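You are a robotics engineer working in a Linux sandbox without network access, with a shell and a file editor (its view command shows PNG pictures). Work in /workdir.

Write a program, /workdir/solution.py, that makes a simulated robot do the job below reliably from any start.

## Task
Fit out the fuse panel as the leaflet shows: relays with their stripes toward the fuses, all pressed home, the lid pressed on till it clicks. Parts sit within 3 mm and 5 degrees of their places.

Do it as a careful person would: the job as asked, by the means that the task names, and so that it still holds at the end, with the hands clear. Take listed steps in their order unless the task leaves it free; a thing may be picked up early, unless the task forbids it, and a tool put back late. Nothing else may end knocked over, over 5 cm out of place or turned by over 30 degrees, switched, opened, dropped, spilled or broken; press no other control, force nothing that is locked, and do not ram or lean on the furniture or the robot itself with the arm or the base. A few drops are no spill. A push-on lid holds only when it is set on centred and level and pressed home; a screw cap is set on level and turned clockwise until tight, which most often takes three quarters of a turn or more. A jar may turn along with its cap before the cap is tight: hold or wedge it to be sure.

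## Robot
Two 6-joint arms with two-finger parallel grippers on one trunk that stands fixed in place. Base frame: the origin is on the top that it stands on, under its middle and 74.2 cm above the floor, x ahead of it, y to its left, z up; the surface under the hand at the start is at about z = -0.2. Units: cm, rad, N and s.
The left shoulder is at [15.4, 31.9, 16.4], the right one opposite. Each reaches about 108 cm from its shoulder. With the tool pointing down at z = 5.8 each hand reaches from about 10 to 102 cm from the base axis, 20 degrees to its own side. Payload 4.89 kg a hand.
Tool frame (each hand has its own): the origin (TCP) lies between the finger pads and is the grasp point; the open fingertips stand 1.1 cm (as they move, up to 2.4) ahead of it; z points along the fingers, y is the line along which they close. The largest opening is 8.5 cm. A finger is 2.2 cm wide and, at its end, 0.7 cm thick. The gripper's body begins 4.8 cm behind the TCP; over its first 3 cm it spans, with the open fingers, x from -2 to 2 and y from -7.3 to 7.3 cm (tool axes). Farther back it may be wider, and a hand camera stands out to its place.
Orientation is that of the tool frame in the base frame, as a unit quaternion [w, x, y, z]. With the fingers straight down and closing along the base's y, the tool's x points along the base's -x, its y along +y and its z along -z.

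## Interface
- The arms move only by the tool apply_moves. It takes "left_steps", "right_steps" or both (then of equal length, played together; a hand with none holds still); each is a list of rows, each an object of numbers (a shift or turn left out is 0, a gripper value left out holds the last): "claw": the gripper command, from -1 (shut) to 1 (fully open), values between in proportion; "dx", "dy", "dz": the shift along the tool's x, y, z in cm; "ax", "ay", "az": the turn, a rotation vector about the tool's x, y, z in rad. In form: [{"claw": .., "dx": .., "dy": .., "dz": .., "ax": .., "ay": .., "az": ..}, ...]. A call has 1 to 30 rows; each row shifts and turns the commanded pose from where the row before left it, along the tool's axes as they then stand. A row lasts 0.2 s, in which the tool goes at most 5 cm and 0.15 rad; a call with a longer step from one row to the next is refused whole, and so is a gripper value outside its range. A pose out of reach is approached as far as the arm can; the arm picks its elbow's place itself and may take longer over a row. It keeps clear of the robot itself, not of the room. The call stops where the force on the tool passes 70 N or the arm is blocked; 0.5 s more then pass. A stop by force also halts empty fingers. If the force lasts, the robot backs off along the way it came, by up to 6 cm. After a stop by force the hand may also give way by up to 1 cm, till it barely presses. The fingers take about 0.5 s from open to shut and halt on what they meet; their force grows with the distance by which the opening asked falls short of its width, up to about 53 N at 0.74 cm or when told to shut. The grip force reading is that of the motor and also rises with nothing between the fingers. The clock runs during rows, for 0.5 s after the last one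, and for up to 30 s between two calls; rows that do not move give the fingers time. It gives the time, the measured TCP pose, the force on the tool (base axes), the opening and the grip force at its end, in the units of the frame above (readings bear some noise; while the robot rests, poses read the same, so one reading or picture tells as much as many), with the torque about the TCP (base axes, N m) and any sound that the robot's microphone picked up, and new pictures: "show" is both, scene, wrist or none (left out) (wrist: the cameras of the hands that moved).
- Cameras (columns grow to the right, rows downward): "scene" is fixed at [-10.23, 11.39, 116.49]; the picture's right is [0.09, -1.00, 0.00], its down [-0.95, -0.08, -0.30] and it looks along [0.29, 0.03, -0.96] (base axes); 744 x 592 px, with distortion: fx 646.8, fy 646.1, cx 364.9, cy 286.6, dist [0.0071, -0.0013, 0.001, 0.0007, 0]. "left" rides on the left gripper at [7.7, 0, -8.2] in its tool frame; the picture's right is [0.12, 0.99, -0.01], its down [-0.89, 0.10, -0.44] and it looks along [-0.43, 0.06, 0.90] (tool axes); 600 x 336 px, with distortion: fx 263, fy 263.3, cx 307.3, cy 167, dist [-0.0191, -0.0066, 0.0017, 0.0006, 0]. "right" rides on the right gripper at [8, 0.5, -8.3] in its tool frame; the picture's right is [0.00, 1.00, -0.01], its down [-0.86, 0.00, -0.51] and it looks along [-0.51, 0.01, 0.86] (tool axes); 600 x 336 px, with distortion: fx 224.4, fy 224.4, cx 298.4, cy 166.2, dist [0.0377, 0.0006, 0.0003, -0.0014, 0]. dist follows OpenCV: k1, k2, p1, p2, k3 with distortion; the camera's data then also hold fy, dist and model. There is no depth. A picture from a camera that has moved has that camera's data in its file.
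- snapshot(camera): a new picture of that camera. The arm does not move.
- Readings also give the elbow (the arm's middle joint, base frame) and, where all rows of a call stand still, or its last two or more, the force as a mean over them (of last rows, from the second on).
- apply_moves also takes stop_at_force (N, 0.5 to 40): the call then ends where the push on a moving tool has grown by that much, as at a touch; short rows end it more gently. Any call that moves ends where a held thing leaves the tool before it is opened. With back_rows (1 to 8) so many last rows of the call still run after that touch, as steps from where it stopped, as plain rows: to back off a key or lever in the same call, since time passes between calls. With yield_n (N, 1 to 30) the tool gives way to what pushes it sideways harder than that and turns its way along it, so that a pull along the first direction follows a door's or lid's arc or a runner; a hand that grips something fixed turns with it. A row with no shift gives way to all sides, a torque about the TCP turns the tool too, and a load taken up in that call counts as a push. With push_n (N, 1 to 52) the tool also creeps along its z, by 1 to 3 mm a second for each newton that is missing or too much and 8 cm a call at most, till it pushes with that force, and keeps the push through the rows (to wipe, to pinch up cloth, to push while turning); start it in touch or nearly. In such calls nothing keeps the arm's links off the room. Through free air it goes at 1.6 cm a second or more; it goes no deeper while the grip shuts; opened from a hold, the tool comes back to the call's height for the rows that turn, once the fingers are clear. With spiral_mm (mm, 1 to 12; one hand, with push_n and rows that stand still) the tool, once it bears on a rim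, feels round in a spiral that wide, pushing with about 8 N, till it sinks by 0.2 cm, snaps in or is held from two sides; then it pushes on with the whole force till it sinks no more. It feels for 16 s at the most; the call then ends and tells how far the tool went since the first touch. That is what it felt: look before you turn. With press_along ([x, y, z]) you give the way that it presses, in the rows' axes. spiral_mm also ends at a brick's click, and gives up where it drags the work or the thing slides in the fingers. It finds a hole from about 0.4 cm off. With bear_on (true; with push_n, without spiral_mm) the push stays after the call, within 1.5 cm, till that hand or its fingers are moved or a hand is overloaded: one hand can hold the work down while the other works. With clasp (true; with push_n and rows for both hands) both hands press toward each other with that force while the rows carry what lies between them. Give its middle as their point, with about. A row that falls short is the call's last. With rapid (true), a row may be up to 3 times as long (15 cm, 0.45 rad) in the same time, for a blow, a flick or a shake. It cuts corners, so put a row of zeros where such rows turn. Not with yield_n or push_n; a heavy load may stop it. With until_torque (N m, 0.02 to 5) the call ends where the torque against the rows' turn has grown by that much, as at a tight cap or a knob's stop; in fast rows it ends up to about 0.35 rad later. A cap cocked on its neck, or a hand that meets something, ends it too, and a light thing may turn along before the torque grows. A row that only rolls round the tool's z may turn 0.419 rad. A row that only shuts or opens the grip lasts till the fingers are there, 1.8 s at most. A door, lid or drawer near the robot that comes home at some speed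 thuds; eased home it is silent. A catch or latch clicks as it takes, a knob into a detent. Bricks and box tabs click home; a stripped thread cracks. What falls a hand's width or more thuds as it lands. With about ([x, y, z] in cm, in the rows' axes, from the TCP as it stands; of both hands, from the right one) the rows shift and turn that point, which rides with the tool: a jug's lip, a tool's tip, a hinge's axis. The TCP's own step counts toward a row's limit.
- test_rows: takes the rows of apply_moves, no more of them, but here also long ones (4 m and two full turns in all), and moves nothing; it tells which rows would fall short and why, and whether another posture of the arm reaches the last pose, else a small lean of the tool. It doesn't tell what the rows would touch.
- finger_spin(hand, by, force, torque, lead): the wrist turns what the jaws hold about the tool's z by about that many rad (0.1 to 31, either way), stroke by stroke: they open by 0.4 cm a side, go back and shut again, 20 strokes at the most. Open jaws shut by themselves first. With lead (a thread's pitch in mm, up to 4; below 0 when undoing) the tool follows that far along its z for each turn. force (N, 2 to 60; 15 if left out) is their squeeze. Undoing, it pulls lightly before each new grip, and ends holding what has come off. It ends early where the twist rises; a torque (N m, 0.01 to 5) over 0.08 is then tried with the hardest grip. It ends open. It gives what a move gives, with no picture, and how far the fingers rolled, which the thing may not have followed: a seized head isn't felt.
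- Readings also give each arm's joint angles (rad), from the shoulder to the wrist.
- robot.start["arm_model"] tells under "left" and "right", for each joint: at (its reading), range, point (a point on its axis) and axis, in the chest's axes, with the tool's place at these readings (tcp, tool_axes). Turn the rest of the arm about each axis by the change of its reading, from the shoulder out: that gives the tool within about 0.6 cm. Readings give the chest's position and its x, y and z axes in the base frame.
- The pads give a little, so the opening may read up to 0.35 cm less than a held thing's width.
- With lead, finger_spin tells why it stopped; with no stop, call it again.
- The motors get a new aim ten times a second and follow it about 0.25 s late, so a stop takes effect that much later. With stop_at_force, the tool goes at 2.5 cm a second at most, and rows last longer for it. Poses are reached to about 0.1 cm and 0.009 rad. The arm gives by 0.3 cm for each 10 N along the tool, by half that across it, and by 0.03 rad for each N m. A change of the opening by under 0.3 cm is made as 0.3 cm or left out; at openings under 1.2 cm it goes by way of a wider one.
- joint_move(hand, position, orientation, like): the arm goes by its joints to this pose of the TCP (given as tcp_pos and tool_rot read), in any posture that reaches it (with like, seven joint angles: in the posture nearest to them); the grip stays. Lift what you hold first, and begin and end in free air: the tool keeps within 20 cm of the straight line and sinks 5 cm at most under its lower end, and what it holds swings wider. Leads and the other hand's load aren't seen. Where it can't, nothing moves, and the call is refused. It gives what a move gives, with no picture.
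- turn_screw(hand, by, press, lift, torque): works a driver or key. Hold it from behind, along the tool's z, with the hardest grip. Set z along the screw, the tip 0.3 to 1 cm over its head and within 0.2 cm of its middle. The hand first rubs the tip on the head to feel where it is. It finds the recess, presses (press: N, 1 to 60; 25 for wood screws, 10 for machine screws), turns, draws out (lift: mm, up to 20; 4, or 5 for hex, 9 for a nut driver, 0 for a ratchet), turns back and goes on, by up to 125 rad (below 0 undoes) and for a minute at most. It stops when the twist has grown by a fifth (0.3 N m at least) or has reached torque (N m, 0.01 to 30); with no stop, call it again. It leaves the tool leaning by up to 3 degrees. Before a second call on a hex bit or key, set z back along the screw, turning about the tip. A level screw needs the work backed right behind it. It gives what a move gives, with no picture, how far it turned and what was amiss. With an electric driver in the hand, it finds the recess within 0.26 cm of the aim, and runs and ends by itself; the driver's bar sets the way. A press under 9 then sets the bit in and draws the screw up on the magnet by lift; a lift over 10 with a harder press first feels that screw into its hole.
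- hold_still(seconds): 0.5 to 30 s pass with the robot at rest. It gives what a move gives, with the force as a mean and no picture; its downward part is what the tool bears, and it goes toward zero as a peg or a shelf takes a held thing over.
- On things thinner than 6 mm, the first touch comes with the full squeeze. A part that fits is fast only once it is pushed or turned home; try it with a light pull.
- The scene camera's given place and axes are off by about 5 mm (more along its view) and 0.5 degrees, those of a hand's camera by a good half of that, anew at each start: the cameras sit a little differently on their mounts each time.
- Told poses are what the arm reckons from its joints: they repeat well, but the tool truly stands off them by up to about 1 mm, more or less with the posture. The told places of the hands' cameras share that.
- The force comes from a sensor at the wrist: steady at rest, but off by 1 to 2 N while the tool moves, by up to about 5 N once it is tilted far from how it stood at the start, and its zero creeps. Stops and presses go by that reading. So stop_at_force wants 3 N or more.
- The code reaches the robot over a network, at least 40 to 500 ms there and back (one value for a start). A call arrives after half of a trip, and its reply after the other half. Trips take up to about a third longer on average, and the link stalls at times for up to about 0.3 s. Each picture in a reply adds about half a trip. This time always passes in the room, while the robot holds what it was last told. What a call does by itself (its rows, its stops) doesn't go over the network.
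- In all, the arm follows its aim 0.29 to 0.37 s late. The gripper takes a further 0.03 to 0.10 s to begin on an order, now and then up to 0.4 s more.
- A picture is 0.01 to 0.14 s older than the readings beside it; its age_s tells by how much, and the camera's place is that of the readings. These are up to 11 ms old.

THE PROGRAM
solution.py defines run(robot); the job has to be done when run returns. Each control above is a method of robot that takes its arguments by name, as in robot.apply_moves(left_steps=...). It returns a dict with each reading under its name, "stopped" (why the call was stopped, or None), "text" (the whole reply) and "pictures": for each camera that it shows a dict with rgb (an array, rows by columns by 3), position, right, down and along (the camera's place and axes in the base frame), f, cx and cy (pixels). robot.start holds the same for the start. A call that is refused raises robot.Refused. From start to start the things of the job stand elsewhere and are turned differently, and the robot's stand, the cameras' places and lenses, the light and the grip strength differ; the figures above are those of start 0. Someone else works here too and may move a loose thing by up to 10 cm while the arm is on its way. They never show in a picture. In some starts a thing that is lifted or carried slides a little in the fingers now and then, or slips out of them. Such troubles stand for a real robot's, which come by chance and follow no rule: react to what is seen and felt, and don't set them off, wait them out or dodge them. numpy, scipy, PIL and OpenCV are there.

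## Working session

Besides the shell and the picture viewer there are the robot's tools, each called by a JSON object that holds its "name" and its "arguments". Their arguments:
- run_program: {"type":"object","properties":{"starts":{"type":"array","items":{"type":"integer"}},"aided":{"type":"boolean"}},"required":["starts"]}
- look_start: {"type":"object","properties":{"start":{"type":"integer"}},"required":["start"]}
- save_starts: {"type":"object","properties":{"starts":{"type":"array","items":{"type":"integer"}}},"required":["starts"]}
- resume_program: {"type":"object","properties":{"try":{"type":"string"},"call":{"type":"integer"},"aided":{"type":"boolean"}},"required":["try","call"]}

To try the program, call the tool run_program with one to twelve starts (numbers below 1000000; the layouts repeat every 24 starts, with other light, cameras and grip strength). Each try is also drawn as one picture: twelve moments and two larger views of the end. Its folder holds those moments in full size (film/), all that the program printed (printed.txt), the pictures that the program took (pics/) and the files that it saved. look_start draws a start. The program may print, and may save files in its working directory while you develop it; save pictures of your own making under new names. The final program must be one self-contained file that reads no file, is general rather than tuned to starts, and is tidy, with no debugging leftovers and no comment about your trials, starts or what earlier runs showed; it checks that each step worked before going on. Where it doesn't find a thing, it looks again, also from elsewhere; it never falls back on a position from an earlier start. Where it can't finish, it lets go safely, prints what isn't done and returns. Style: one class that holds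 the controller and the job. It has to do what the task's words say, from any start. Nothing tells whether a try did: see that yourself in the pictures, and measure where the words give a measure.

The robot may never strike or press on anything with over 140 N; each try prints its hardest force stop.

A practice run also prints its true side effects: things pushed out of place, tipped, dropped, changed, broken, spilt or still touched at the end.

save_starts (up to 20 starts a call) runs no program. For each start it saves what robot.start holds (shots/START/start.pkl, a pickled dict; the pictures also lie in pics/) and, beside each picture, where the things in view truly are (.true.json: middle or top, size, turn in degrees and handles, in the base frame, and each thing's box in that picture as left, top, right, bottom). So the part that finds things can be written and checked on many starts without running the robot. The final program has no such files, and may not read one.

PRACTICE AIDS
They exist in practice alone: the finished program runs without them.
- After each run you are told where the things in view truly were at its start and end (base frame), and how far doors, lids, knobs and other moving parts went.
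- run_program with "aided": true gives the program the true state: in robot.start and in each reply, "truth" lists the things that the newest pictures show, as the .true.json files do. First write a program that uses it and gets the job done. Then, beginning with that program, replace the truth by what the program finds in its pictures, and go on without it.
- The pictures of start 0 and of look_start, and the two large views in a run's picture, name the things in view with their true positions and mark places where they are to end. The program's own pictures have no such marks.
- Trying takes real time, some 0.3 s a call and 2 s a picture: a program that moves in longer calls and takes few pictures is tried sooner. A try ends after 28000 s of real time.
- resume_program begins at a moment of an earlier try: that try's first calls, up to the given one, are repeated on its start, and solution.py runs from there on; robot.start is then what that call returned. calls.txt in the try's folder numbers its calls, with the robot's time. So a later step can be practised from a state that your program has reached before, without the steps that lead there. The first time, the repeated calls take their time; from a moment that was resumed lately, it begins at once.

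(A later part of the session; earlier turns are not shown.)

```bash
cd /workdir; cat src/00_head.py src/05_math.py src/10_body.py src/20_motion.py
```

```text
"""Fit out the fuse panel as its leaflet shows.

One hand picks a part up as it lies, the other takes it over by its head and plugs it in.
Lengths are in cm, angles in rad, forces in N; poses are 4 x 4 matrices in the base frame.
"""
from itertools import product
from types import SimpleNamespace as Item

import cv2
import numpy as np
from numpy.linalg import inv, norm
from scipy.optimize import least_squares, linear_sum_assignment
from scipy.spatial.transform import Rotation

X, Y, Z = np.eye(3)
HANDS = ("left", "right")
OTHER = {"left": "right", "right": "left"}
INWARD = {"left": -1, "right": 1}
ROW_KEYS = ("dx", "dy", "dz", "ax", "ay", "az")
STILL = {"dx": 0.0}
WIDEST = 8.5
STANDOFF = 7.0
CELL = 0.4

# Joint limits, narrowed so that the arm keeps away from its singular postures.
JOINT_LOW = np.array([-1.7, -1.3, 0.35, -1.0, 0.35, -2.95])
JOINT_HIGH = np.array([2.6, 1.6, 2.75, 4.6, 2.7, 2.95])
JOINT_COST = np.array([2.0, 2.0, 1.5, 1.0, 1.0, 1.0])

# The kit at scale 1. A part's frame has its origin on the head, z along the pins, x along the
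# row and y away from a relay's stripe. The panel's frame lies on its top, y toward the relays.
PITCH = 3.8
ROWS = (4.2, -0.4, -4.4)
PANEL_HEIGHT = 4.0
LEDGE_HEIGHT = 2.6
OUTLINE = {"relay": (3.12, 3.12), "fuse": (3.165, 1.165)}
BODY = {"relay": (2.8, 2.8, 2.53), "fuse": (2.92, 0.89, 2.16), "lid": (5.6, 1.6, 2.0),
        "fuse holder": (21.0, 10.0, 2.0), "relay holder": (22.6, 5.2, 2.0)}
BELOW_BODY = {"relay": (1.8, 2.0, 1.17), "fuse": (2.5, 0.2, 1.27), "lid": (20.85, 14.25, 4.8)}
PINS = {"relay": ((0, -0.85, Y), (-0.84, 0, Y), (0.84, 0, Y), (0, 0.85, X)), "fuse": ((-0.82, 0, X), (0.82, 0, X))}
PIN_WIDTH = {"relay": 0.63, "fuse": 0.82}
SEATS = [(row, column) for row in range(3) for column in range(5)]

# The leaflet leans back. Its drawings, in sheet widths from the middle of its foot: middle, half
# size and tilt. The last two show the finished panel, aslant and from above.
LEAFLET_SLOPE = 1.04
LEAFLET_HEIGHT = 0.71
DRAWINGS = np.array([(-0.356, 0.481, 0.090, 0.055, -0.16), (-0.116, 0.440, 0.092, 0.058, -0.16),
                     (0.123, 0.447, 0.090, 0.056, -0.16), (0.362, 0.447, 0.090, 0.056, -0.16),
                     (-0.356, 0.130, 0.093, 0.066, -0.16), (-0.060, 0.157, 0.138, 0.090, -0.16),
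                     (0.301, 0.141, 0.135, 0.093, 0.0)])


def unit(v):
    v = np.asarray(v, float)
    return v / (norm(v, axis=-1, keepdims=True) + 1e-12)


def dot(a, b):
    return np.sum(a * b, axis=-1)


def ramp(value, low, high):
    return np.clip((value - low) / (high - low), 0, 1)


def grid(*axes):
    """All combinations of the given values, one in each row."""
    return np.stack(np.meshgrid(*axes, indexing="ij"), -1).reshape(-1, len(axes)).astype(float)


def shift(offset):
    offset = np.asarray(offset, float)
    pose = np.tile(np.eye(4), offset.shape[:-1] + (1, 1))
    pose[..., :3, 3] = offset
    return pose


def turn(vector):
    vector = np.asarray(vector, float)
    pose = shift(np.zeros_like(vector))
    pose[..., :3, :3] = Rotation.from_rotvec(vector.reshape(-1, 3)).as_matrix().reshape(vector.shape + (3,))
    return pose


def spin(axis, angle):
    return turn(np.multiply.outer(angle, axis))


def frame(origin, z, y):
    """The pose with this z axis whose y axis is nearest to the one given."""
    origin, z, y = np.broadcast_arrays(origin, unit(z), y)
    x = unit(np.cross(y, z))
    pose = shift(origin)
    pose[..., :3, :3] = np.stack([x, np.cross(z, x), z], -1)
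    return pose


def carry(pose, points):
    """Points (k x 3) of a frame, seen from outside it."""
    return np.asarray(points) @ np.swapaxes(pose[..., :3, :3], -1, -2) + pose[..., None, :3, 3]


def step_between(a, b):
    """The shift and the rotation vector that lead from pose a to pose b, in the axes of a."""
    step = inv(a) @ b
    return step[:3, 3], Rotation.from_matrix(step[:3, :3]).as_rotvec()


def box(pose, middle, size):
    return pose @ shift(middle), np.asarray(size, float) / 2


def box_distance(points, boxes):
    """The signed distance of each point from the nearest box."""
    nearest = np.full(points.shape[:-1], np.inf)
    for pose, half in boxes:
        beyond = np.abs((points - pose[:3, 3]) @ pose[:3, :3]) - half
        nearest = np.minimum(nearest, norm(np.maximum(beyond, 0), axis=-1) + np.minimum(beyond.max(-1), 0))
    return nearest


def ball_gap(a, b):
    """The least gap between two sets of balls (x, y, z, radius)."""
    p, q = a[..., :3], b[..., :3]
    squared = dot(p, p)[..., :, None] + dot(q, q)[..., None, :] - 2 * p @ np.swapaxes(q, -1, -2)
    return (np.sqrt(np.maximum(squared, 0)) - a[..., :, None, 3] - b[..., None, :, 3]).min((-1, -2))


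def carry_balls(pose, balls):
    centres = carry(pose, balls[:, :3])
    return np.concatenate([centres, np.broadcast_to(balls[:, 3:], centres.shape[:-1] + (1,))], -1)


CUBE_TURNS = turn(Rotation.create_group("O").as_rotvec())


class FusePanelFitter:
    """The controller of both arms and the job. A step that does not work out raises RuntimeError."""

    def __init__(self, robot):
        self.robot = robot
        self.reply = robot.start
        self.random = np.random.default_rng(0)
        self.aim = {hand: self.tool(hand) for hand in HANDS}
        self.mounts = {hand: [inv(self.tool(hand)) @ self.told_pose(robot.start["pictures"][hand])] for hand in HANDS}
        self.lens = {hand: np.eye(4) for hand in HANDS}
        self.rays = {}
        self.white = {}
        self.wood = {}
        self.held = {hand: None for hand in HANDS}
        self.way_out = {}
        self.clicks = 0
        self.scale = 0.96
        self.table = 0.0
        self.headroom = 30.0
        self.panel = None
        self.panel_for = {}
        self.leaflet = None
        self.large = {}
        self.parts = []
        self.lost_at = None
        self.plan = {}
        self.seated = {}
        self.lid_on = False

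    # ------------------------------------------------------------------ the robot's shape

    def tool(self, hand):
        pose = shift(self.reply[hand + "_tcp_pos"])
        pose[:3, :3] = Rotation.from_quat(np.roll(self.reply[hand + "_tool_rot"], -1)).as_matrix()
        return pose

    def joints(self, hand):
        return np.delete(self.reply[hand + "_joint angles"], 2)

    def opening(self, hand):
        return float(np.clip(self.reply[hand + "_gripper_width"], 0, WIDEST))

    @staticmethod
    def tip(opening):
        """How far the fingertips stand ahead of the TCP; the fingers swing on links."""
        return np.sqrt(5.715 ** 2 - (opening / 2 - 0.55) ** 2) - 3.285

    def shoulder(self, hand):
        return np.add(self.robot.start["arm_model"][hand]["point"][0], self.robot.start["chest position"])

    def forward(self, hand, joints):
        """The tool's pose and the corners of the arm's links at these joint angles."""
        side = INWARD[hand]
        pan, lift, elbow, pitch, yaw, roll = np.moveaxis(np.asarray(joints)[..., None], -2, 0)
        out = np.cos(pan) * X + side * np.sin(pan) * Y
        across = side * np.cross(Z, out)
        root = self.shoulder(hand) + 0 * out
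        knee = root + 42.5 * (np.sin(lift) * out + np.cos(lift) * Z)
        wrist = knee + 39.2 * (np.sin(lift + elbow) * out + np.cos(lift + elbow) * Z)
        slope = lift + elbow - pitch
        link = np.cos(slope) * out - np.sin(slope) * Z
        z = np.cos(yaw) * across - np.sin(yaw) * (np.cos(slope) * Z + np.sin(slope) * out)
        x = -np.cos(roll) * link - side * np.sin(roll) * np.cross(z, link)
        bend = wrist + 13.4 * across
        hub = bend + 10 * link
        corners = [root - 11 * Z, root, root + 14 * across, knee + 14 * across, knee, wrist, wrist - 1.5 * across,
                   bend, bend - 2 * link, hub, hub - 2 * z, hub + 9 * z]
        return frame(hub + 24.2 * z, z, np.cross(z, x)), np.stack(corners, -2)

    def inverse(self, hand, pose):
        """The joint angles for tool poses, and whether each pose is in reach."""
        side = INWARD[hand]
        x, z = pose[..., :3, 0], pose[..., :3, 2]
        hub = pose[..., :3, 3] - 24.2 * z - self.shoulder(hand)
        radius = norm(hub[..., :2], axis=-1)
        pan = side * np.arctan2(hub[..., 1], hub[..., 0]) - np.arcsin(13.4 / np.maximum(radius, 13.4))
        out = np.multiply.outer(np.cos(pan), X) + side * np.multiply.outer(np.sin(pan), Y)
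        yaw = np.arccos(np.clip(side * dot(z, np.cross(Z, out)), -1, 1))
        slope = np.arctan2(-dot(z, out), -z[..., 2])
        link = np.cos(slope)[..., None] * out - np.multiply.outer(np.sin(slope), Z)
        ahead, above = dot(hub - 10 * link, out), (hub - 10 * link)[..., 2]
        elbow = np.arccos(np.clip((ahead ** 2 + above ** 2 - 42.5 ** 2 - 39.2 ** 2) / (2 * 42.5 * 39.2), -1, 1))
        lift = np.arctan2(ahead, above) - np.arctan2(39.2 * np.sin(elbow), 42.5 + 39.2 * np.cos(elbow))
        pitch = (lift + elbow - slope + 1.3) % (2 * np.pi) - 1.3
        roll = np.arctan2(-side * dot(np.cross(z, link), x), -dot(link, x))
        joints = np.stack([pan, lift, elbow, pitch, yaw, roll], -1)
        return joints, (radius > 17) & np.all((joints > JOINT_LOW) & (joints < JOINT_HIGH), -1)

    def hand_balls(self, opening, fine=False):
        """The gripper and its camera as balls in the tool frame; fine ones follow the fingers closely."""
        tip, jaw = self.tip(opening), opening / 2
        balls = [(0, 0, -13, 4.2), (0, 0, -10.6, 4.2), (0, 0, -7.5, 2.9), (8.5, 0, -9.4, 2.7), (5.3, 0, -10.5, 1.3)]
        knuckle = np.array([0, 5.3, -6.3 - 0.28 * opening, 1.6])
        finger = [(0, 2.2, -7.8, 2.4), *np.linspace((0, jaw + 2, tip - 5.3, 1.5), knuckle, 4 if fine else 3)]
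        if fine:
            finger += [(x, jaw + y, tip - 0.15, 0.15) for x in np.linspace(-0.95, 0.95, 7) for y in (0.15, 0.6)]
            finger += [(x, jaw + y, tip - z, 0.35) for x in np.linspace(-0.78, 0.78, 4)
                       for y, first in ((0.37, 0.55), (1.05, 1.15)) for z in np.arange(first, 3.8, 0.6)]
            finger += [(x, jaw + 0.8, tip - 4.4, 0.8) for x in (-1.2, 0, 1.2)]
            finger += [(x, jaw / 2 + 1, tip / 2 - 6, 0.9) for x in (-1.1, 1.1)]
        else:
            finger += [(0, jaw + 0.6, tip - 0.9, 1.3), (0, jaw + 0.7, tip - 2.5, 1.4), (0, jaw + 0.8, tip - 4.6, 2)]
        return np.vstack([balls, finger, np.multiply(finger, (1, -1, 1, 1))])

    def body(self, hand, joints, opening=None, fine=False):
        """An arm as balls, in groups from its root to its hand."""
        tool, corners = self.forward(hand, joints)

        def link(first, count, *radii):
            share = np.linspace(0, 1, count)[:, None]
            centres = corners[..., first, None, :] * (1 - share) + corners[..., first + 1, None, :] * share
            radius = np.interp(share, np.linspace(0, 1, len(radii)), radii)
            return np.concatenate([centres, np.broadcast_to(radius, centres.shape[:-1] + (1,))], -1)

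        groups = Item(root=np.concatenate([link(0, 3, 7.8, 6.8), link(1, 3, 6.8, 7.5), link(2, 9, 6.5, 5, 5, 5, 6.5)], -2),
                      forearm=np.concatenate([link(3, 3, 7.5, 6.5), link(4, 9, 6, 4.6, 4.4, 4.4, 4.6)], -2),
                      knuckle=link(6, 4, 4.8),
                      wrist=np.concatenate([link(8, 4, 4.8), link(10, 4, 4.8, 4.2)], -2),
                      hand=carry_balls(tool, self.hand_balls(self.opening(hand) if opening is None else opening, fine)))
        groups.all = np.concatenate(list(vars(groups).values()), -2)
        groups.tool, groups.hub = tool, corners[..., 9, :]
        return groups

    @staticmethod
    def mast():
        """The camera mast between the arms, as balls."""
        return np.vstack([[(0, 0, 2, 6.2)], np.linspace((-8, 0, 11, 4), (5.5, 0, 11, 3.6), 5),
                          np.linspace((0, 0, 13, 3.2), (-16, 0, 85, 3.6), 18), [(-10, 0, 95, 12)]])

    def posts(self, hand):
        """The parts of the robot that cannot give way to an arm."""
        return np.vstack([self.mast(), [(*(self.shoulder(OTHER[hand]) - drop * Z), 7.5) for drop in (0, 6, 11)]])

    # ------------------------------------------------------------------ what is in the way

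    def size(self, thing):
        return np.multiply(BODY[thing.kind], self.scale)

    def middle(self, thing):
        return carry(thing.pose, [self.size(thing) * Z / 2])[0]

    def boxes_of(self, thing):
        body = self.size(thing)
        boxes = [box(thing.pose, body * Z / 2, body)]
        if thing.kind in BELOW_BODY:
            below = np.multiply(BELOW_BODY[thing.kind], self.scale)
            boxes.append(box(thing.pose, (body + below / 2) * Z, below))
        return boxes

    def panel_boxes(self):
        """The socket block, its base, the screwed ears and the connectors at the back."""
        shapes = [((0, 0, -2), (20, 13.4, 4)), ((0, -0.1, -2.7), (21, 14.6, 2.6)), ((0, 0, -3.7), (25.8, 2.4, 0.6))]
        shapes += [((u, 7.9, -2.75), (3.7, 1.6, 1.9)) for u in (-5.7, 0, 5.7)]
        return [box(self.panel, *np.multiply(shape, self.scale)) for shape in shapes]

    def bench(self):
        return box(self.panel, (0, 6, -PANEL_HEIGHT * self.scale - 1), (126, 80, 2))

    def leaflet_box(self, margin):
        width, height = self.leaflet.size
        return box(self.leaflet.pose, (0, height / 2, -10), np.add((width, height, 20), 2 * margin))

    def fixtures(self, skip=None):
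        """Boxes round everything but the loose parts."""
        plates = [box(shift(self.shoulder(hand) * (1, 1, 0)), -Z, (20, 20, 2)) for hand in HANDS]
        boxes = [plate for plate in plates if skip is None or box_distance(self.middle(skip) - 0.3 * Z, [plate]) > 0]
        for thing in (*self.large.values(), *self.seated.values()):
            boxes += self.boxes_of(thing) * (thing is not skip)
        if self.panel is not None:
            boxes += self.panel_boxes()
        if self.leaflet is not None:
            boxes.append(self.leaflet_box(0.3))
        return boxes

    def obstacles(self, skip=None):
        return self.fixtures(skip) + [piece for part in self.parts if part is not skip for piece in self.boxes_of(part)]

    def clearance(self, hand, joints, opening=None, hand_too=True):
        """Room to spare between an arm and everything but the other arm's moving links."""
        arm = self.body(hand, joints, opening)
        links = np.concatenate([arm.forearm, arm.knuckle, arm.wrist], -2)
        end = np.concatenate([arm.wrist, arm.hand], -2)
        boxes = self.obstacles()
        if self.panel is not None:
            boxes.append(box(self.panel, (0, 100, 0), (400, 118, 400)))  # the wall behind the bench

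        def from_room(balls, floor):
            return (np.minimum(box_distance(balls[..., :3], boxes), balls[..., 2] - floor) - balls[..., 3]).min(-1)

        gaps = [from_room(links, self.table + 3) - 2,
                ball_gap(arm.all, self.posts(hand)) - 1,
                ball_gap(np.concatenate([arm.knuckle, end], -2), arm.root) - 1.5,
                ball_gap(end, arm.forearm) - 0.5, ball_gap(arm.hand, arm.knuckle) - 0.5]
        if hand_too:
            gaps.append(from_room(arm.hand, self.table + self.headroom) - 1)
            if self.held[hand] is not None:
                load = carry_balls(arm.tool, self.load_balls(self.held[hand]))
                over_bench = -box_distance(arm.tool[..., :3, 3], [box(self.panel, (0, 4, 0), (116, 70, 200))])
                gaps += [from_room(load, self.table + 3) - 0.5, ball_gap(load, arm.root), ball_gap(load, self.mast()), over_bench]
        return np.min(gaps, 0)

    def load_balls(self, thing):
        if thing.kind == "lid":
            balls = grid(np.linspace(-8.5, 8.5, 6), np.linspace(-5.3, 5.3, 4), [4.4], [2.7])
        else:
            balls = np.array([(0, 0, 1.8, 2.1)])
        return carry_balls(thing.grip, balls * self.scale)

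    def arm_balls(self, hand):
        arm = self.body(hand, self.joints(hand))
        if self.held[hand] is None:
            return arm.all
        return np.vstack([arm.all, carry_balls(arm.tool, self.load_balls(self.held[hand]))])

    # ------------------------------------------------------------------ moving

    def play(self, hand, rows, **options):
        """Send rows to an arm; tells why it stopped, if it did."""
        for first in range(0, len(rows), 30):
            self.reply = self.robot.apply_moves(**{hand + "_steps": rows[first:first + 30]}, **options)
            self.clicks += any(sound in str(self.reply.get("heard")) for sound in ("snap", "click"))
            if self.reply["stopped"]:
                self.aim = {side: self.tool(side) for side in HANDS}
                break
        for side, thing in self.held.items():
            if thing and self.opening(side) < 0.15:
                self.held[side], self.lost_at = None, self.tool(side)[:3, 3]
                raise RuntimeError(f"the {thing.kind} slipped out of the fingers")
        return self.reply["stopped"]

    @staticmethod
    def rows_through(poses):
        return [dict(zip(ROW_KEYS, np.concatenate(step_between(a, b)).tolist())) for a, b in zip(poses, poses[1:])]

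    def follow(self, hand, poses, opening=None, pressing=False, **options):
        """Move through poses that lie a row apart. Unless it is meant to press, the hand has to arrive."""
        rows = self.rows_through([self.aim[hand], *poses]) + [STILL]
        if opening is not None:
            rows[0]["claw"] = 2 * opening / WIDEST - 1
        self.aim[hand] = poses[-1]
        stopped = self.play(hand, rows, **options)
        if not pressing:
            off, twist = map(norm, step_between(self.tool(hand), poses[-1]))
            if off > 0.2 or twist > 0.02:
                self.aim[hand] = self.tool(hand)
            if stopped or off > 2.5 or twist > 0.15:
                raise RuntimeError(f"the {hand} hand did not arrive: {stopped or 'it fell short'}")
        return stopped

    def line(self, hand, goal, stride=3.0, **options):
        offset, twist = step_between(self.aim[hand], goal)
        share = np.linspace(0, 1, int(max(norm(offset) / stride, norm(twist) / 0.12)) + 2)[1:, None]
        return self.follow(hand, list(self.aim[hand] @ shift(share * offset) @ turn(share * twist)), **options)

    def settle(self, hand, goal):
        """Make up for what the hand stands off its goal."""
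        for _ in range(2):
            offset, twist = step_between(self.tool(hand), goal)
            if norm(offset) < 0.06 and norm(twist) < 0.009:
                break
            self.aim[hand] = self.tool(hand)
            self.line(hand, goal)

    def jaws(self, hand, opening):
        self.play(hand, [{"claw": 2 * opening / WIDEST - 1}])
        return self.opening(hand)

    def route(self, hand, goal, opening):
        """Joint angles of the corners of a clear way to the goal, or None."""
        start = self.inverse(hand, self.aim[hand])[0]
        other = self.arm_balls(OTHER[hand])
        sweep = np.array([60, 60, 50, 28, 25, 11])

        def spare(joints):
            return np.minimum(self.clearance(hand, joints, opening), ball_gap(self.body(hand, joints, opening).all, other) - 2)

        ends = np.array([start, goal])
        owed = np.minimum(spare(ends), 0) - 0.2

        def free(a, b):
            way = np.linspace(a, b, int(np.abs(b - a) @ sweep / 2) + 2)
            allowed = np.minimum((owed + 0.05 * np.abs(way[:, None] - ends) @ sweep).min(1), 0)
            return all(np.all(spare(way[::stride]) >= allowed[::stride]) for stride in (6, 1))

        if free(start, goal):
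            return [start, goal]
        vias = start + self.random.uniform(0, 1, (1200, 1)) * (goal - start)
        vias += self.random.normal(size=vias.shape) * np.geomspace(0.05, 1, len(vias))[:, None] / JOINT_COST
        vias = vias[np.all((vias > JOINT_LOW) & (vias < JOINT_HIGH), 1)]
        vias = vias[self.inverse(hand, self.forward(hand, vias)[0])[1] & (spare(vias) > 0.3)]
        vias = vias[np.argsort(self.effort(start, vias) + self.effort(goal, vias))]
        firsts, lasts = [], []
        for via in np.vstack([vias[:40], vias[40::5]]):
            leaves, arrives = free(start, via), free(via, goal)
            if leaves and arrives:
                return [start, via, goal]
            pairs = [(via, last) for last in lasts[-3:] if leaves] + [(first, via) for first in firsts[-3:] if arrives]
            for pair in pairs:
                if free(*pair):
                    return [start, *pair, goal]
            firsts += [via] * leaves
            lasts += [via] * arrives
        return None

    @staticmethod
    def effort(a, b):
        return norm((b - a) * JOINT_COST, axis=-1)

    def drive(self, hand, corners, opening=None):
        """Play a way in joint space as rows."""
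        way = np.vstack([np.linspace(a, b, int(np.abs(b - a).sum() / 0.015) + 2) for a, b in zip(corners, corners[1:])])
        poses = self.forward(hand, way)[0]
        stride = 4.0 if self.held[hand] is None else 2.8
        kept, last = [], 0
        for i in range(1, len(way)):
            offset, twist = step_between(poses[last], poses[i])
            if norm(offset) > stride - 0.5 or norm(twist) > 0.13 or np.abs(way[i] - way[last]).max() > 0.17 or i == len(way) - 1:
                kept.append(poses[i])
                last = i
        self.follow(hand, kept, opening)

    def make_room(self, hand, space, gap):
        """Swing an arm to the nearest resting posture that leaves the given balls clear."""
        now = self.joints(hand)
        rests = np.array([(pan, lift, elbow, lift + elbow, np.pi / 2, now[5]) for pan in np.arange(-1.6, 2.5, 0.1)
                          for lift, elbow in ((-0.3, 2.1), (-0.5, 2.0), (-0.35, 1.45))])
        gaps = ball_gap(self.body(hand, rests).all, space)
        cost = self.effort(now, rests) + 2 * np.maximum(gap - gaps, 0) + 100 * (self.clearance(hand, rests) < 0)
        for rest in rests[np.argsort(cost)[:4]]:
            corners = self.route(hand, rest, self.opening(hand))
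            if corners:
                return self.drive(hand, corners)
        raise RuntimeError(f"the {hand} arm finds no way to stand aside")

    def try_travel(self, hand, goal, opening=None, space=np.empty((0, 4))):
        """Take an arm to these joint angles; the other arm gives way, also out of the further space named."""
        other = OTHER[hand]
        widest = max(opening or 0, self.opening(hand))
        needed = np.vstack([self.body(hand, goal, widest).all, space])
        corners = self.route(hand, goal, widest) if ball_gap(needed, self.arm_balls(other)) > 2.5 else None
        for gap in (5, 15):
            if corners is None:
                swept = self.body(hand, np.linspace(self.joints(hand), goal, 6), widest).all.reshape(-1, 4)
                self.make_room(other, np.vstack([needed, swept - (0, 0, 0, 2)]), gap)
                corners = self.route(hand, goal, widest)
        if corners is not None:
            self.drive(hand, corners, opening)
        return corners is not None

    def travel(self, hand, pose, opening=None):
        offset, twist = map(norm, step_between(self.aim[hand], pose))
        if offset < 1 and twist < 0.1 and (opening is None or abs(opening - self.opening(hand)) < 0.3):
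            return self.settle(hand, pose)
        if not self.try_travel(hand, self.inverse(hand, pose)[0], opening):
            raise RuntimeError(f"the {hand} arm finds no clear way")
        self.settle(hand, pose)

    def creep(self, hand, goal):
        """Go straight in among things until something is touched; tells how much of the way is left."""
        self.way_out.setdefault(hand, self.aim[hand])
        touched = self.line(hand, goal, 0.5, pressing=True, stop_at_force=6)
        left = norm((goal - self.tool(hand))[:3, 3])
        return left if touched or left > 0.4 else 0.0

    def back_out(self, hand):
        if hand in self.way_out:
            self.line(hand, self.way_out.pop(hand), 1.5)
```

```bash
cd /workdir; cat src/30_camera.py src/40_panel.py src/45_leaflet.py
```

```text
    # ------------------------------------------------------------------ cameras

    @staticmethod
    def told_pose(picture):
        return frame(picture["position"], picture["along"], picture["down"])

    def mount(self, hand):
        """The told place of a hand's camera in its tool frame."""
        mean = np.mean(self.mounts[hand], 0)
        return frame(mean[:3, 3], mean[:3, 2], mean[:3, 1])

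    def look(self, hand):
        """A new picture of a hand's camera, with the distance at which the robot itself blocks each ray."""
        picture = self.robot.snapshot(camera=hand)["pictures"][hand]
        told = self.told_pose(picture)
        self.mounts[hand].append(inv(self.tool(hand)) @ told)
        if hand not in self.rays:
            height, width = picture["rgb"].shape[:2]
            matrix = np.array([[picture["f"], 0, picture["cx"]], [0, picture["fy"], picture["cy"]], [0, 0, 1]])
            flat = cv2.undistortPoints(grid(range(height), range(width))[:, None, ::-1].copy(), matrix, np.array(picture["dist"]))
            self.rays[hand] = unit(np.insert(flat.reshape(height, width, 2), 2, 1, -1)).astype(np.float32)
        view = Item(hand=hand, picture=picture, told=told, pose=told @ self.lens[hand], tool=told @ inv(self.mount(hand)),
                    tone=self.tone(cv2.GaussianBlur(picture["rgb"].astype(np.float32), (0, 0), 0.7)))
        rays = self.rays[hand][1::3, 1::3]
        depth = np.full(rays.shape[:2], 999, np.float32)
        balls = np.vstack([self.mast()] + [self.body(side, self.joints(side), fine=True).all for side in HANDS])
        for *centre, radius in carry_balls(inv(view.pose), balls):
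            if norm(centre) > radius + 2.5:
                along = rays @ np.float32(centre)
                miss = np.dot(centre, centre) - along ** 2
                hit = (along > 0) & (miss < (1.1 * radius + 0.1) ** 2)
                depth[hit] = np.minimum(depth[hit], along[hit] - np.sqrt(np.maximum(radius ** 2 - miss[hit], 0)))
        view.robot = cv2.resize(depth, view.tone.shape[1::-1], interpolation=cv2.INTER_NEAREST)
        return view

    @staticmethod
    def tone(rgb):
        """Colours as log brightness, log red over green and log blue over green."""
        red, green, blue = np.moveaxis(np.log(np.asarray(rgb, np.float32) + 15), -1, 0)
        return np.stack([(red + green + blue) / 3, red - green, blue - green], -1)

    @staticmethod
    def project(view, points):
        """Pixel columns and rows of points; those out of the lens's field come out far off the picture."""
        local = (points - view.pose[:3, 3]) @ view.pose[:3, :3]
        depth = np.maximum(local[..., 2], 1e-3)
        x, y = local[..., 0] / depth, local[..., 1] / depth
        picture = view.picture
        k1, k2, p1, p2, k3 = picture["dist"]
        r = np.minimum(x * x + y * y, 4)
        gain = 1 + r * (k1 + r * (k2 + r * k3)) + 2 * np.clip(p1 * y + p2 * x, -0.1, 0.1)
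        return np.stack([(x * gain + p2 * r) * picture["f"] + picture["cx"],
                         (y * gain + p1 * r) * picture["fy"] + picture["cy"]], -1)

    @staticmethod
    def sample(image, pixels):
        """An image's values at any array of pixel places; zero off the picture."""
        flat = np.clip(pixels, -9, 9999).reshape(-1, 2).astype(np.float32)
        places = np.pad(flat, ((0, -len(flat) % 1024), (0, 0))).reshape(-1, 1024, 2)
        values = cv2.remap(image, places, None, cv2.INTER_LINEAR).reshape((-1,) + image.shape[2:])
        return values[:len(flat)].reshape(pixels.shape[:-1] + image.shape[2:])

    def in_sight(self, view, points, depth=None):
        """Which points are in the picture and not hidden, by the robot or by what a depth image holds."""
        pixels = np.rint(self.project(view, points))
        inside = np.all((pixels > 2) & (pixels < np.subtract(view.robot.shape[::-1], 3)), -1)
        return inside & (self.sample(view.robot if depth is None else depth, pixels) > norm(points - view.pose[:3, 3], axis=-1) - 0.2)

    @staticmethod
    def ray_depth(eye, rays, boxes):
        """How far rays from one point go until they meet a box."""
        depth = np.full(rays.shape[:-1], 999, np.float32)
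        for pose, half in boxes:
            origin, slope = (eye - pose[:3, 3]) @ pose[:3, :3], 1 / (rays @ pose[:3, :3] + 1e-9)
            enter, leave = (-origin * slope - half * np.abs(slope)).max(-1), (-origin * slope + half * np.abs(slope)).min(-1)
            depth = np.where((enter < leave) & (leave > 0), np.minimum(depth, enter), depth)
        return depth.astype(np.float32)

    def look_at(self, target, side, distance, hands=HANDS, down=None, loyalty=6.0):
        """Take a picture of a point from about the given side and distance; down sets the picture's turn."""
        target = np.asarray(target, float)
        sides = unit(np.vstack([[side], unit(side) + self.random.normal(size=(70, 3)) * np.linspace(0.05, 0.6, 70)[:, None]]))
        sides = sides[sides[:, 2] > 0.35]
        eyes = target + sides * distance * np.append(1, self.random.uniform(1, 1.25, len(sides) - 1))[:, None]
        lengths = norm(eyes - target, axis=1)
        blocked = self.ray_depth(target, sides, [b for b in self.obstacles() if box_distance(target, [b]) > 0.9]) < lengths
        sight = np.insert(np.linspace(eyes, target, 12, axis=1)[:, 1:], 3, 1.5, -1)
        angles = np.arange(0, 2 * np.pi, np.pi / 8)
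        downs = np.stack([np.cos(angles), np.sin(angles), 0 * angles], -1)
        options = []
        for hand in hands:
            gaze = frame(self.mount(hand)[:3, 3], (-0.27, 0, 1), -X)
            joints, reached = self.inverse(hand, frame(eyes[:, None], -sides[:, None], downs) @ inv(gaze))
            arm = self.body(hand, joints, WIDEST)
            links = np.concatenate([arm.root, arm.forearm], -2)
            shaded = np.minimum(ball_gap(links, sight[:, None]), ball_gap(sight, self.posts(hand))[:, None]) < 0
            cost = loyalty * (norm(sides - unit(side), axis=1) + lengths / distance)[:, None] + 20 * (blocked[:, None] | shaded)
            cost += self.effort(self.joints(hand), joints) + 1.5 * (ball_gap(arm.all, self.arm_balls(OTHER[hand])) < 2.5)
            if down is not None:
                cost += loyalty * norm(downs - down, axis=1)
            cost[~reached | (self.clearance(hand, joints, WIDEST) < 0.3)] = np.inf
            options += [(cost[i, j], hand, joints[i, j], sight[i]) for i, j in enumerate(cost.argmin(1)) if cost[i, j] < np.inf]
        for _, hand, joints, sight in sorted(options, key=lambda option: option[0])[:12:3]:
            if self.try_travel(hand, joints, WIDEST, sight):
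                return self.look(hand)
        raise RuntimeError("no camera can be brought to look there")

    # ------------------------------------------------------------------ the panel

    @staticmethod
    def seat_kind(seat):
        return "fuse" if seat[0] else "relay"

    def seat_pose(self, seat, hand=None):
        """The pose of a part that is pressed home in this seat, as the given hand reckons it."""
        row, column = seat
        head = np.array([(column - 2) * PITCH, ROWS[row], BODY[self.seat_kind(seat)][2]]) * self.scale
        return self.panel_for.get(hand, self.panel) @ frame(head, -Z, Y)

    def outline_points(self):
        """Points on the white outlines of the sockets at scale 1, and the direction across the line at each."""
        points, across = [], []
        for row, column in SEATS:
            width, height = OUTLINE[self.seat_kind((row, column))]
            middle = np.array([(column - 2) * PITCH, ROWS[row], 0])
            for side, share in product((-0.5, 0.5), (-0.25, 0.25)):
                points += [middle + (share * width, side * height, 0), middle + (side * width, share * (height - 1), 0)]
                across += [Y, X]
        return np.array(points), np.array(across)

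    def climb(self, score, start, spread, rounds=14, count=150):
        """Maximise a score over parameter rows by drawing ever closer round the best ones."""
        best, spread = np.array(start, float), np.array(spread, float)
        for _ in range(rounds):
            trials = best + self.random.normal(size=(count, len(best))) * spread
            trials[0] = best
            elite = trials[np.argsort(-score(trials))[:count // 12]]
            spread = 0.45 * spread + 0.45 * np.sqrt(np.mean((elite - best) ** 2, 0))
            best = np.average(elite, 0, np.linspace(1, 0.1, len(elite)) ** 2)
        return best, float(score(best[None])[0])

    @staticmethod
    def upright(place):
        """Poses from rows that begin with x, y, z and a turn about the vertical."""
        return shift(place[..., :3]) @ spin(Z, place[..., 3])

    def outline_score(self, view, blur):
        """A score for rows of x, y, z, turn and scale: how well the outlines meet bright lines in the picture."""
        points, _ = self.outline_points()
        blank = np.array([((column - 2) * PITCH + u, v, 0) for column in range(5) for u in (-0.5, 0.5) for v in (4.7, 3.7, 1.4, -3)])
        grey = view.picture["rgb"].mean(-1).astype(np.float32)
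        lines = cv2.morphologyEx(np.log(grey + 15), cv2.MORPH_TOPHAT, np.ones((5, 5)))
        lines = cv2.GaussianBlur(np.minimum(lines, 0.4), (0, 0), blur)

        def score(rows):
            place = self.upright(rows)
            on, off = (self.sample(lines, self.project(view, carry(place, p * rows[:, 4, None, None]))) for p in (points, blank))
            return on.mean(1) - off.mean(1)
        return score

    def find_panel(self, view):
        """The panel's rough pose from a wide picture, or None."""
        rows = grid(np.arange(15, 48, 0.7), np.arange(-25, 25, 0.7), [self.table + 3.5], np.arange(-2.3, -0.8, 0.08), [0.96])
        coarse, fine = self.outline_score(view, 2), self.outline_score(view, 1)
        scores = np.concatenate([coarse(batch) for batch in np.array_split(rows, 20)])
        fits = [self.climb(fine, rows[i], (0.3, 0.3, 0, 0.03, 0.03)) for i in np.argsort(-scores)[:8]]
        row, quality = max(fits, key=lambda fit: fit[1])
        return self.upright(row) if quality > 0.05 else None

    def measure_outlines(self, view, row):
        """Where the outlines cross the picture: which were seen, a pixel on each, and its normal there."""
        points, across = self.outline_points()
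        along = np.cross(Z, across)
        offsets = np.arange(-0.36, 0.361, 0.02)

        def pixels(local):
            return self.project(view, carry(self.upright(row), local * row[4]))

        strips = points[:, None, None] + offsets[:, None, None] * across[:, None, None] + np.linspace(-0.3, 0.3, 9)[:, None] * along[:, None, None]
        profile = self.sample(view.picture["rgb"].mean(-1).astype(np.float32), pixels(strips)).mean(-1)
        ridge = profile[:, 10:-10] - np.maximum(profile[:, :-20], profile[:, 20:])
        window = ridge.argmax(1)[:, None] + np.arange(21)
        peak = np.take_along_axis(profile, window, 1)
        weight = np.maximum(peak - peak.max(1, keepdims=True) + ridge.max(1, keepdims=True) / 2, 1e-6)
        found = points + np.average(offsets[window], 1, weight)[:, None] * across
        normal = unit(pixels(found + 0.1 * along) - pixels(found))[:, ::-1] * (1, -1)
        seen = (ridge.max(1) > 10) & self.in_sight(view, carry(self.upright(row), points * row[4]))
        return seen, pixels(found), normal

    def calibrate(self, hand, views):
        """Fit the panel's pose and size, and the true place of this hand's camera, to pictures of the outlines."""
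        points, _ = self.outline_points()
        guess = np.r_[self.panel[:3, 3], np.arctan2(self.panel[1, 0], self.panel[0, 0]), self.scale]
        marks = []
        for view in views:
            rows = guess + grid(*[np.arange(-1.5, 1.6, 0.25)] * 2, [0], [0], np.arange(-0.12, 0.13, 0.03))
            row = rows[self.outline_score(view, 2.5)(rows).argmax()]
            marks.append(self.measure_outlines(view, self.climb(self.outline_score(view, 1), row, (0.15, 0.15, 0, 0.015, 0.02))[0]))

        def misfit(values):
            world = carry(self.upright(values), points * values[4])
            lens = shift(values[5:8]) @ turn(values[8:])
            errors = [dot(self.project(Item(picture=view.picture, pose=view.told @ lens), world) - pixel, normal)[seen]
                      for view, (seen, pixel, normal) in zip(views, marks)]
            return np.concatenate(errors + [values[5:8], values[8:] * 60])

        fit = least_squares(misfit, np.r_[guess, np.zeros(6)], loss="soft_l1", f_scale=0.3, x_scale="jac")
        if np.median(np.abs(fit.fun)) > 0.4 or len(fit.fun) < 50 * len(views):
            raise RuntimeError("the pictures of the panel do not agree")
        self.lens[hand] = shift(fit.x[5:8]) @ turn(fit.x[8:])
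        self.panel_for[hand] = self.upright(fit.x)
        share = 1 / len(self.panel_for)
        both = guess + share * (fit.x[:5] - guess)
        self.panel, self.scale = self.upright(both), both[4]
        self.table = both[2] - PANEL_HEIGHT * self.scale

    def study_panel(self, hand):
        """Look at the panel from several sides with one hand, and calibrate on it."""
        right, back, _, middle = self.panel[:3].T
        toward = INWARD[hand] * right
        stations = [(Z + 0.27 * toward, -toward, 17), (Z - 0.6 * back, back, 18), (Z + 0.2 * back, back, 27), (Z - 0.27 * toward, toward, 17)]
        views = [self.look_at(middle - down, side, distance, [hand], down, loyalty=30) for side, down, distance in stations]
        self.calibrate(hand, views)

    # ------------------------------------------------------------------ the leaflet

    def sheet(self, rows):
        """Leaflet poses from rows of x, y, z, turn, width, slope and lean."""
        return self.upright(rows) @ spin(X, rows[..., 5]) @ spin(Z, rows[..., 6])

    def drawing_score(self, view, drawings, margin):
        """A score for leaflet rows: how much darker the drawings are than the paper just round them."""
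        ring = np.array([(a, b, 0) for edge in (-1, 1) for along in (-0.8, -0.4, 0.4, 0.8) for a, b in ((edge, along), (along, edge))])
        inner, outer = (np.vstack([carry(shift((u, v, 0)) @ spin(Z, tilt), ring * (wide + grow, high + grow, 0))
                                   for u, v, wide, high, tilt in drawings]) for grow in (-margin, margin))
        light = cv2.GaussianBlur(view.tone[..., 0], (0, 0), 1.5)

        def score(rows):
            ink, paper = (self.sample(light, self.project(view, carry(self.sheet(rows), points * rows[:, 4, None, None])))
                          for points in (inner, outer))
            return np.mean(np.tanh(2 * (paper - ink)) * (ink > 2), 1)
        return score

    def find_leaflet(self, view):
        """The leaflet as a wide picture shows it, or None."""
        rows = grid(np.arange(38, 70, 1.2), np.arange(-35, 35, 1.2), [self.table], np.arange(-2.1, -1, 0.1), [43], [LEAFLET_SLOPE], [0])
        coarse, fine = self.drawing_score(view, DRAWINGS, 0.025), self.drawing_score(view, DRAWINGS, 0.012)
        scores = np.concatenate([coarse(batch) for batch in np.array_split(rows, 20)])
        fits = [self.climb(fine, rows[i], (0.8, 0.8, 0, 0.05, 1.5, 0, 0)) for i in np.argsort(-scores)[:6]]
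        row, quality = max(fits, key=lambda fit: fit[1])
        return Item(row=row, pose=self.sheet(row), size=(row[4], LEAFLET_HEIGHT * row[4])) if quality > 0.5 else None

    def hue(self, hand, rgb):
        """The hue angle and the saturation of colours that this hand's camera saw."""
        red, green, blue = balanced = np.moveaxis(rgb / self.white[hand], -1, 0)
        return np.arctan2(np.sqrt(3) * (green - blue), 2 * red - green - blue), 1 - balanced.min(0) / (balanced.max(0) + 1e-6)

    def read_leaflet(self, view):
        """Note the colour that the leaflet shows in each seat. Its greys give the camera's white balance."""
        row = self.climb(self.drawing_score(view, DRAWINGS[-2:], 0.02), self.leaflet.row, (0.7, 0.7, 0.7, 0.02, 0, 0.01, 0.01))[0]
        row, quality = self.climb(self.drawing_score(view, DRAWINGS[-1:], 0.004), row, (0.2, 0.2, 0.2, 0.01, 0, 0.01, 0.01), 20)
        spots = np.array([(0.302 + 0.0487 * (column - 2), (0.1955, 0.1365, 0.0855)[line], 0) for line, column in SEATS])
        spots[SEATS.index((1, 2))] = (-0.061, 0.176, 0)  # from above, the lid's handle hides this seat
        patches = carry(self.sheet(row), (spots[:, None] + grid(np.linspace(-0.006, 0.006, 7), (-0.002, 0, 0.002), [0])) * row[4])
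        if quality < 0.5 or not self.in_sight(view, patches).all():
            raise RuntimeError("the leaflet cannot be read")
        rgb = view.picture["rgb"].astype(np.float32)
        page = carry(self.sheet(row), grid(np.linspace(-0.2, 0.48, 60), np.linspace(0.02, 0.5, 40), [0]) * row[4])
        greys = self.sample(rgb, self.project(view, page[self.in_sight(view, page)]))
        greys = greys[(greys.max(1) < 245) & (greys.min(1) > 30)]
        self.white[view.hand] = np.median(greys / greys.mean(1, keepdims=True), 0)
        colours = np.median(self.sample(rgb, self.project(view, patches)), 1)
        (hues, saturations), lights = self.hue(view.hand, colours), self.tone(colours)[:, 0]
        lights += 0.35 - np.average(lights, weights=np.exp(-20 * saturations))
        self.plan = {seat: Item(hue=hues[i], saturation=saturations[i], light=lights[i]) for i, seat in enumerate(SEATS)}
```

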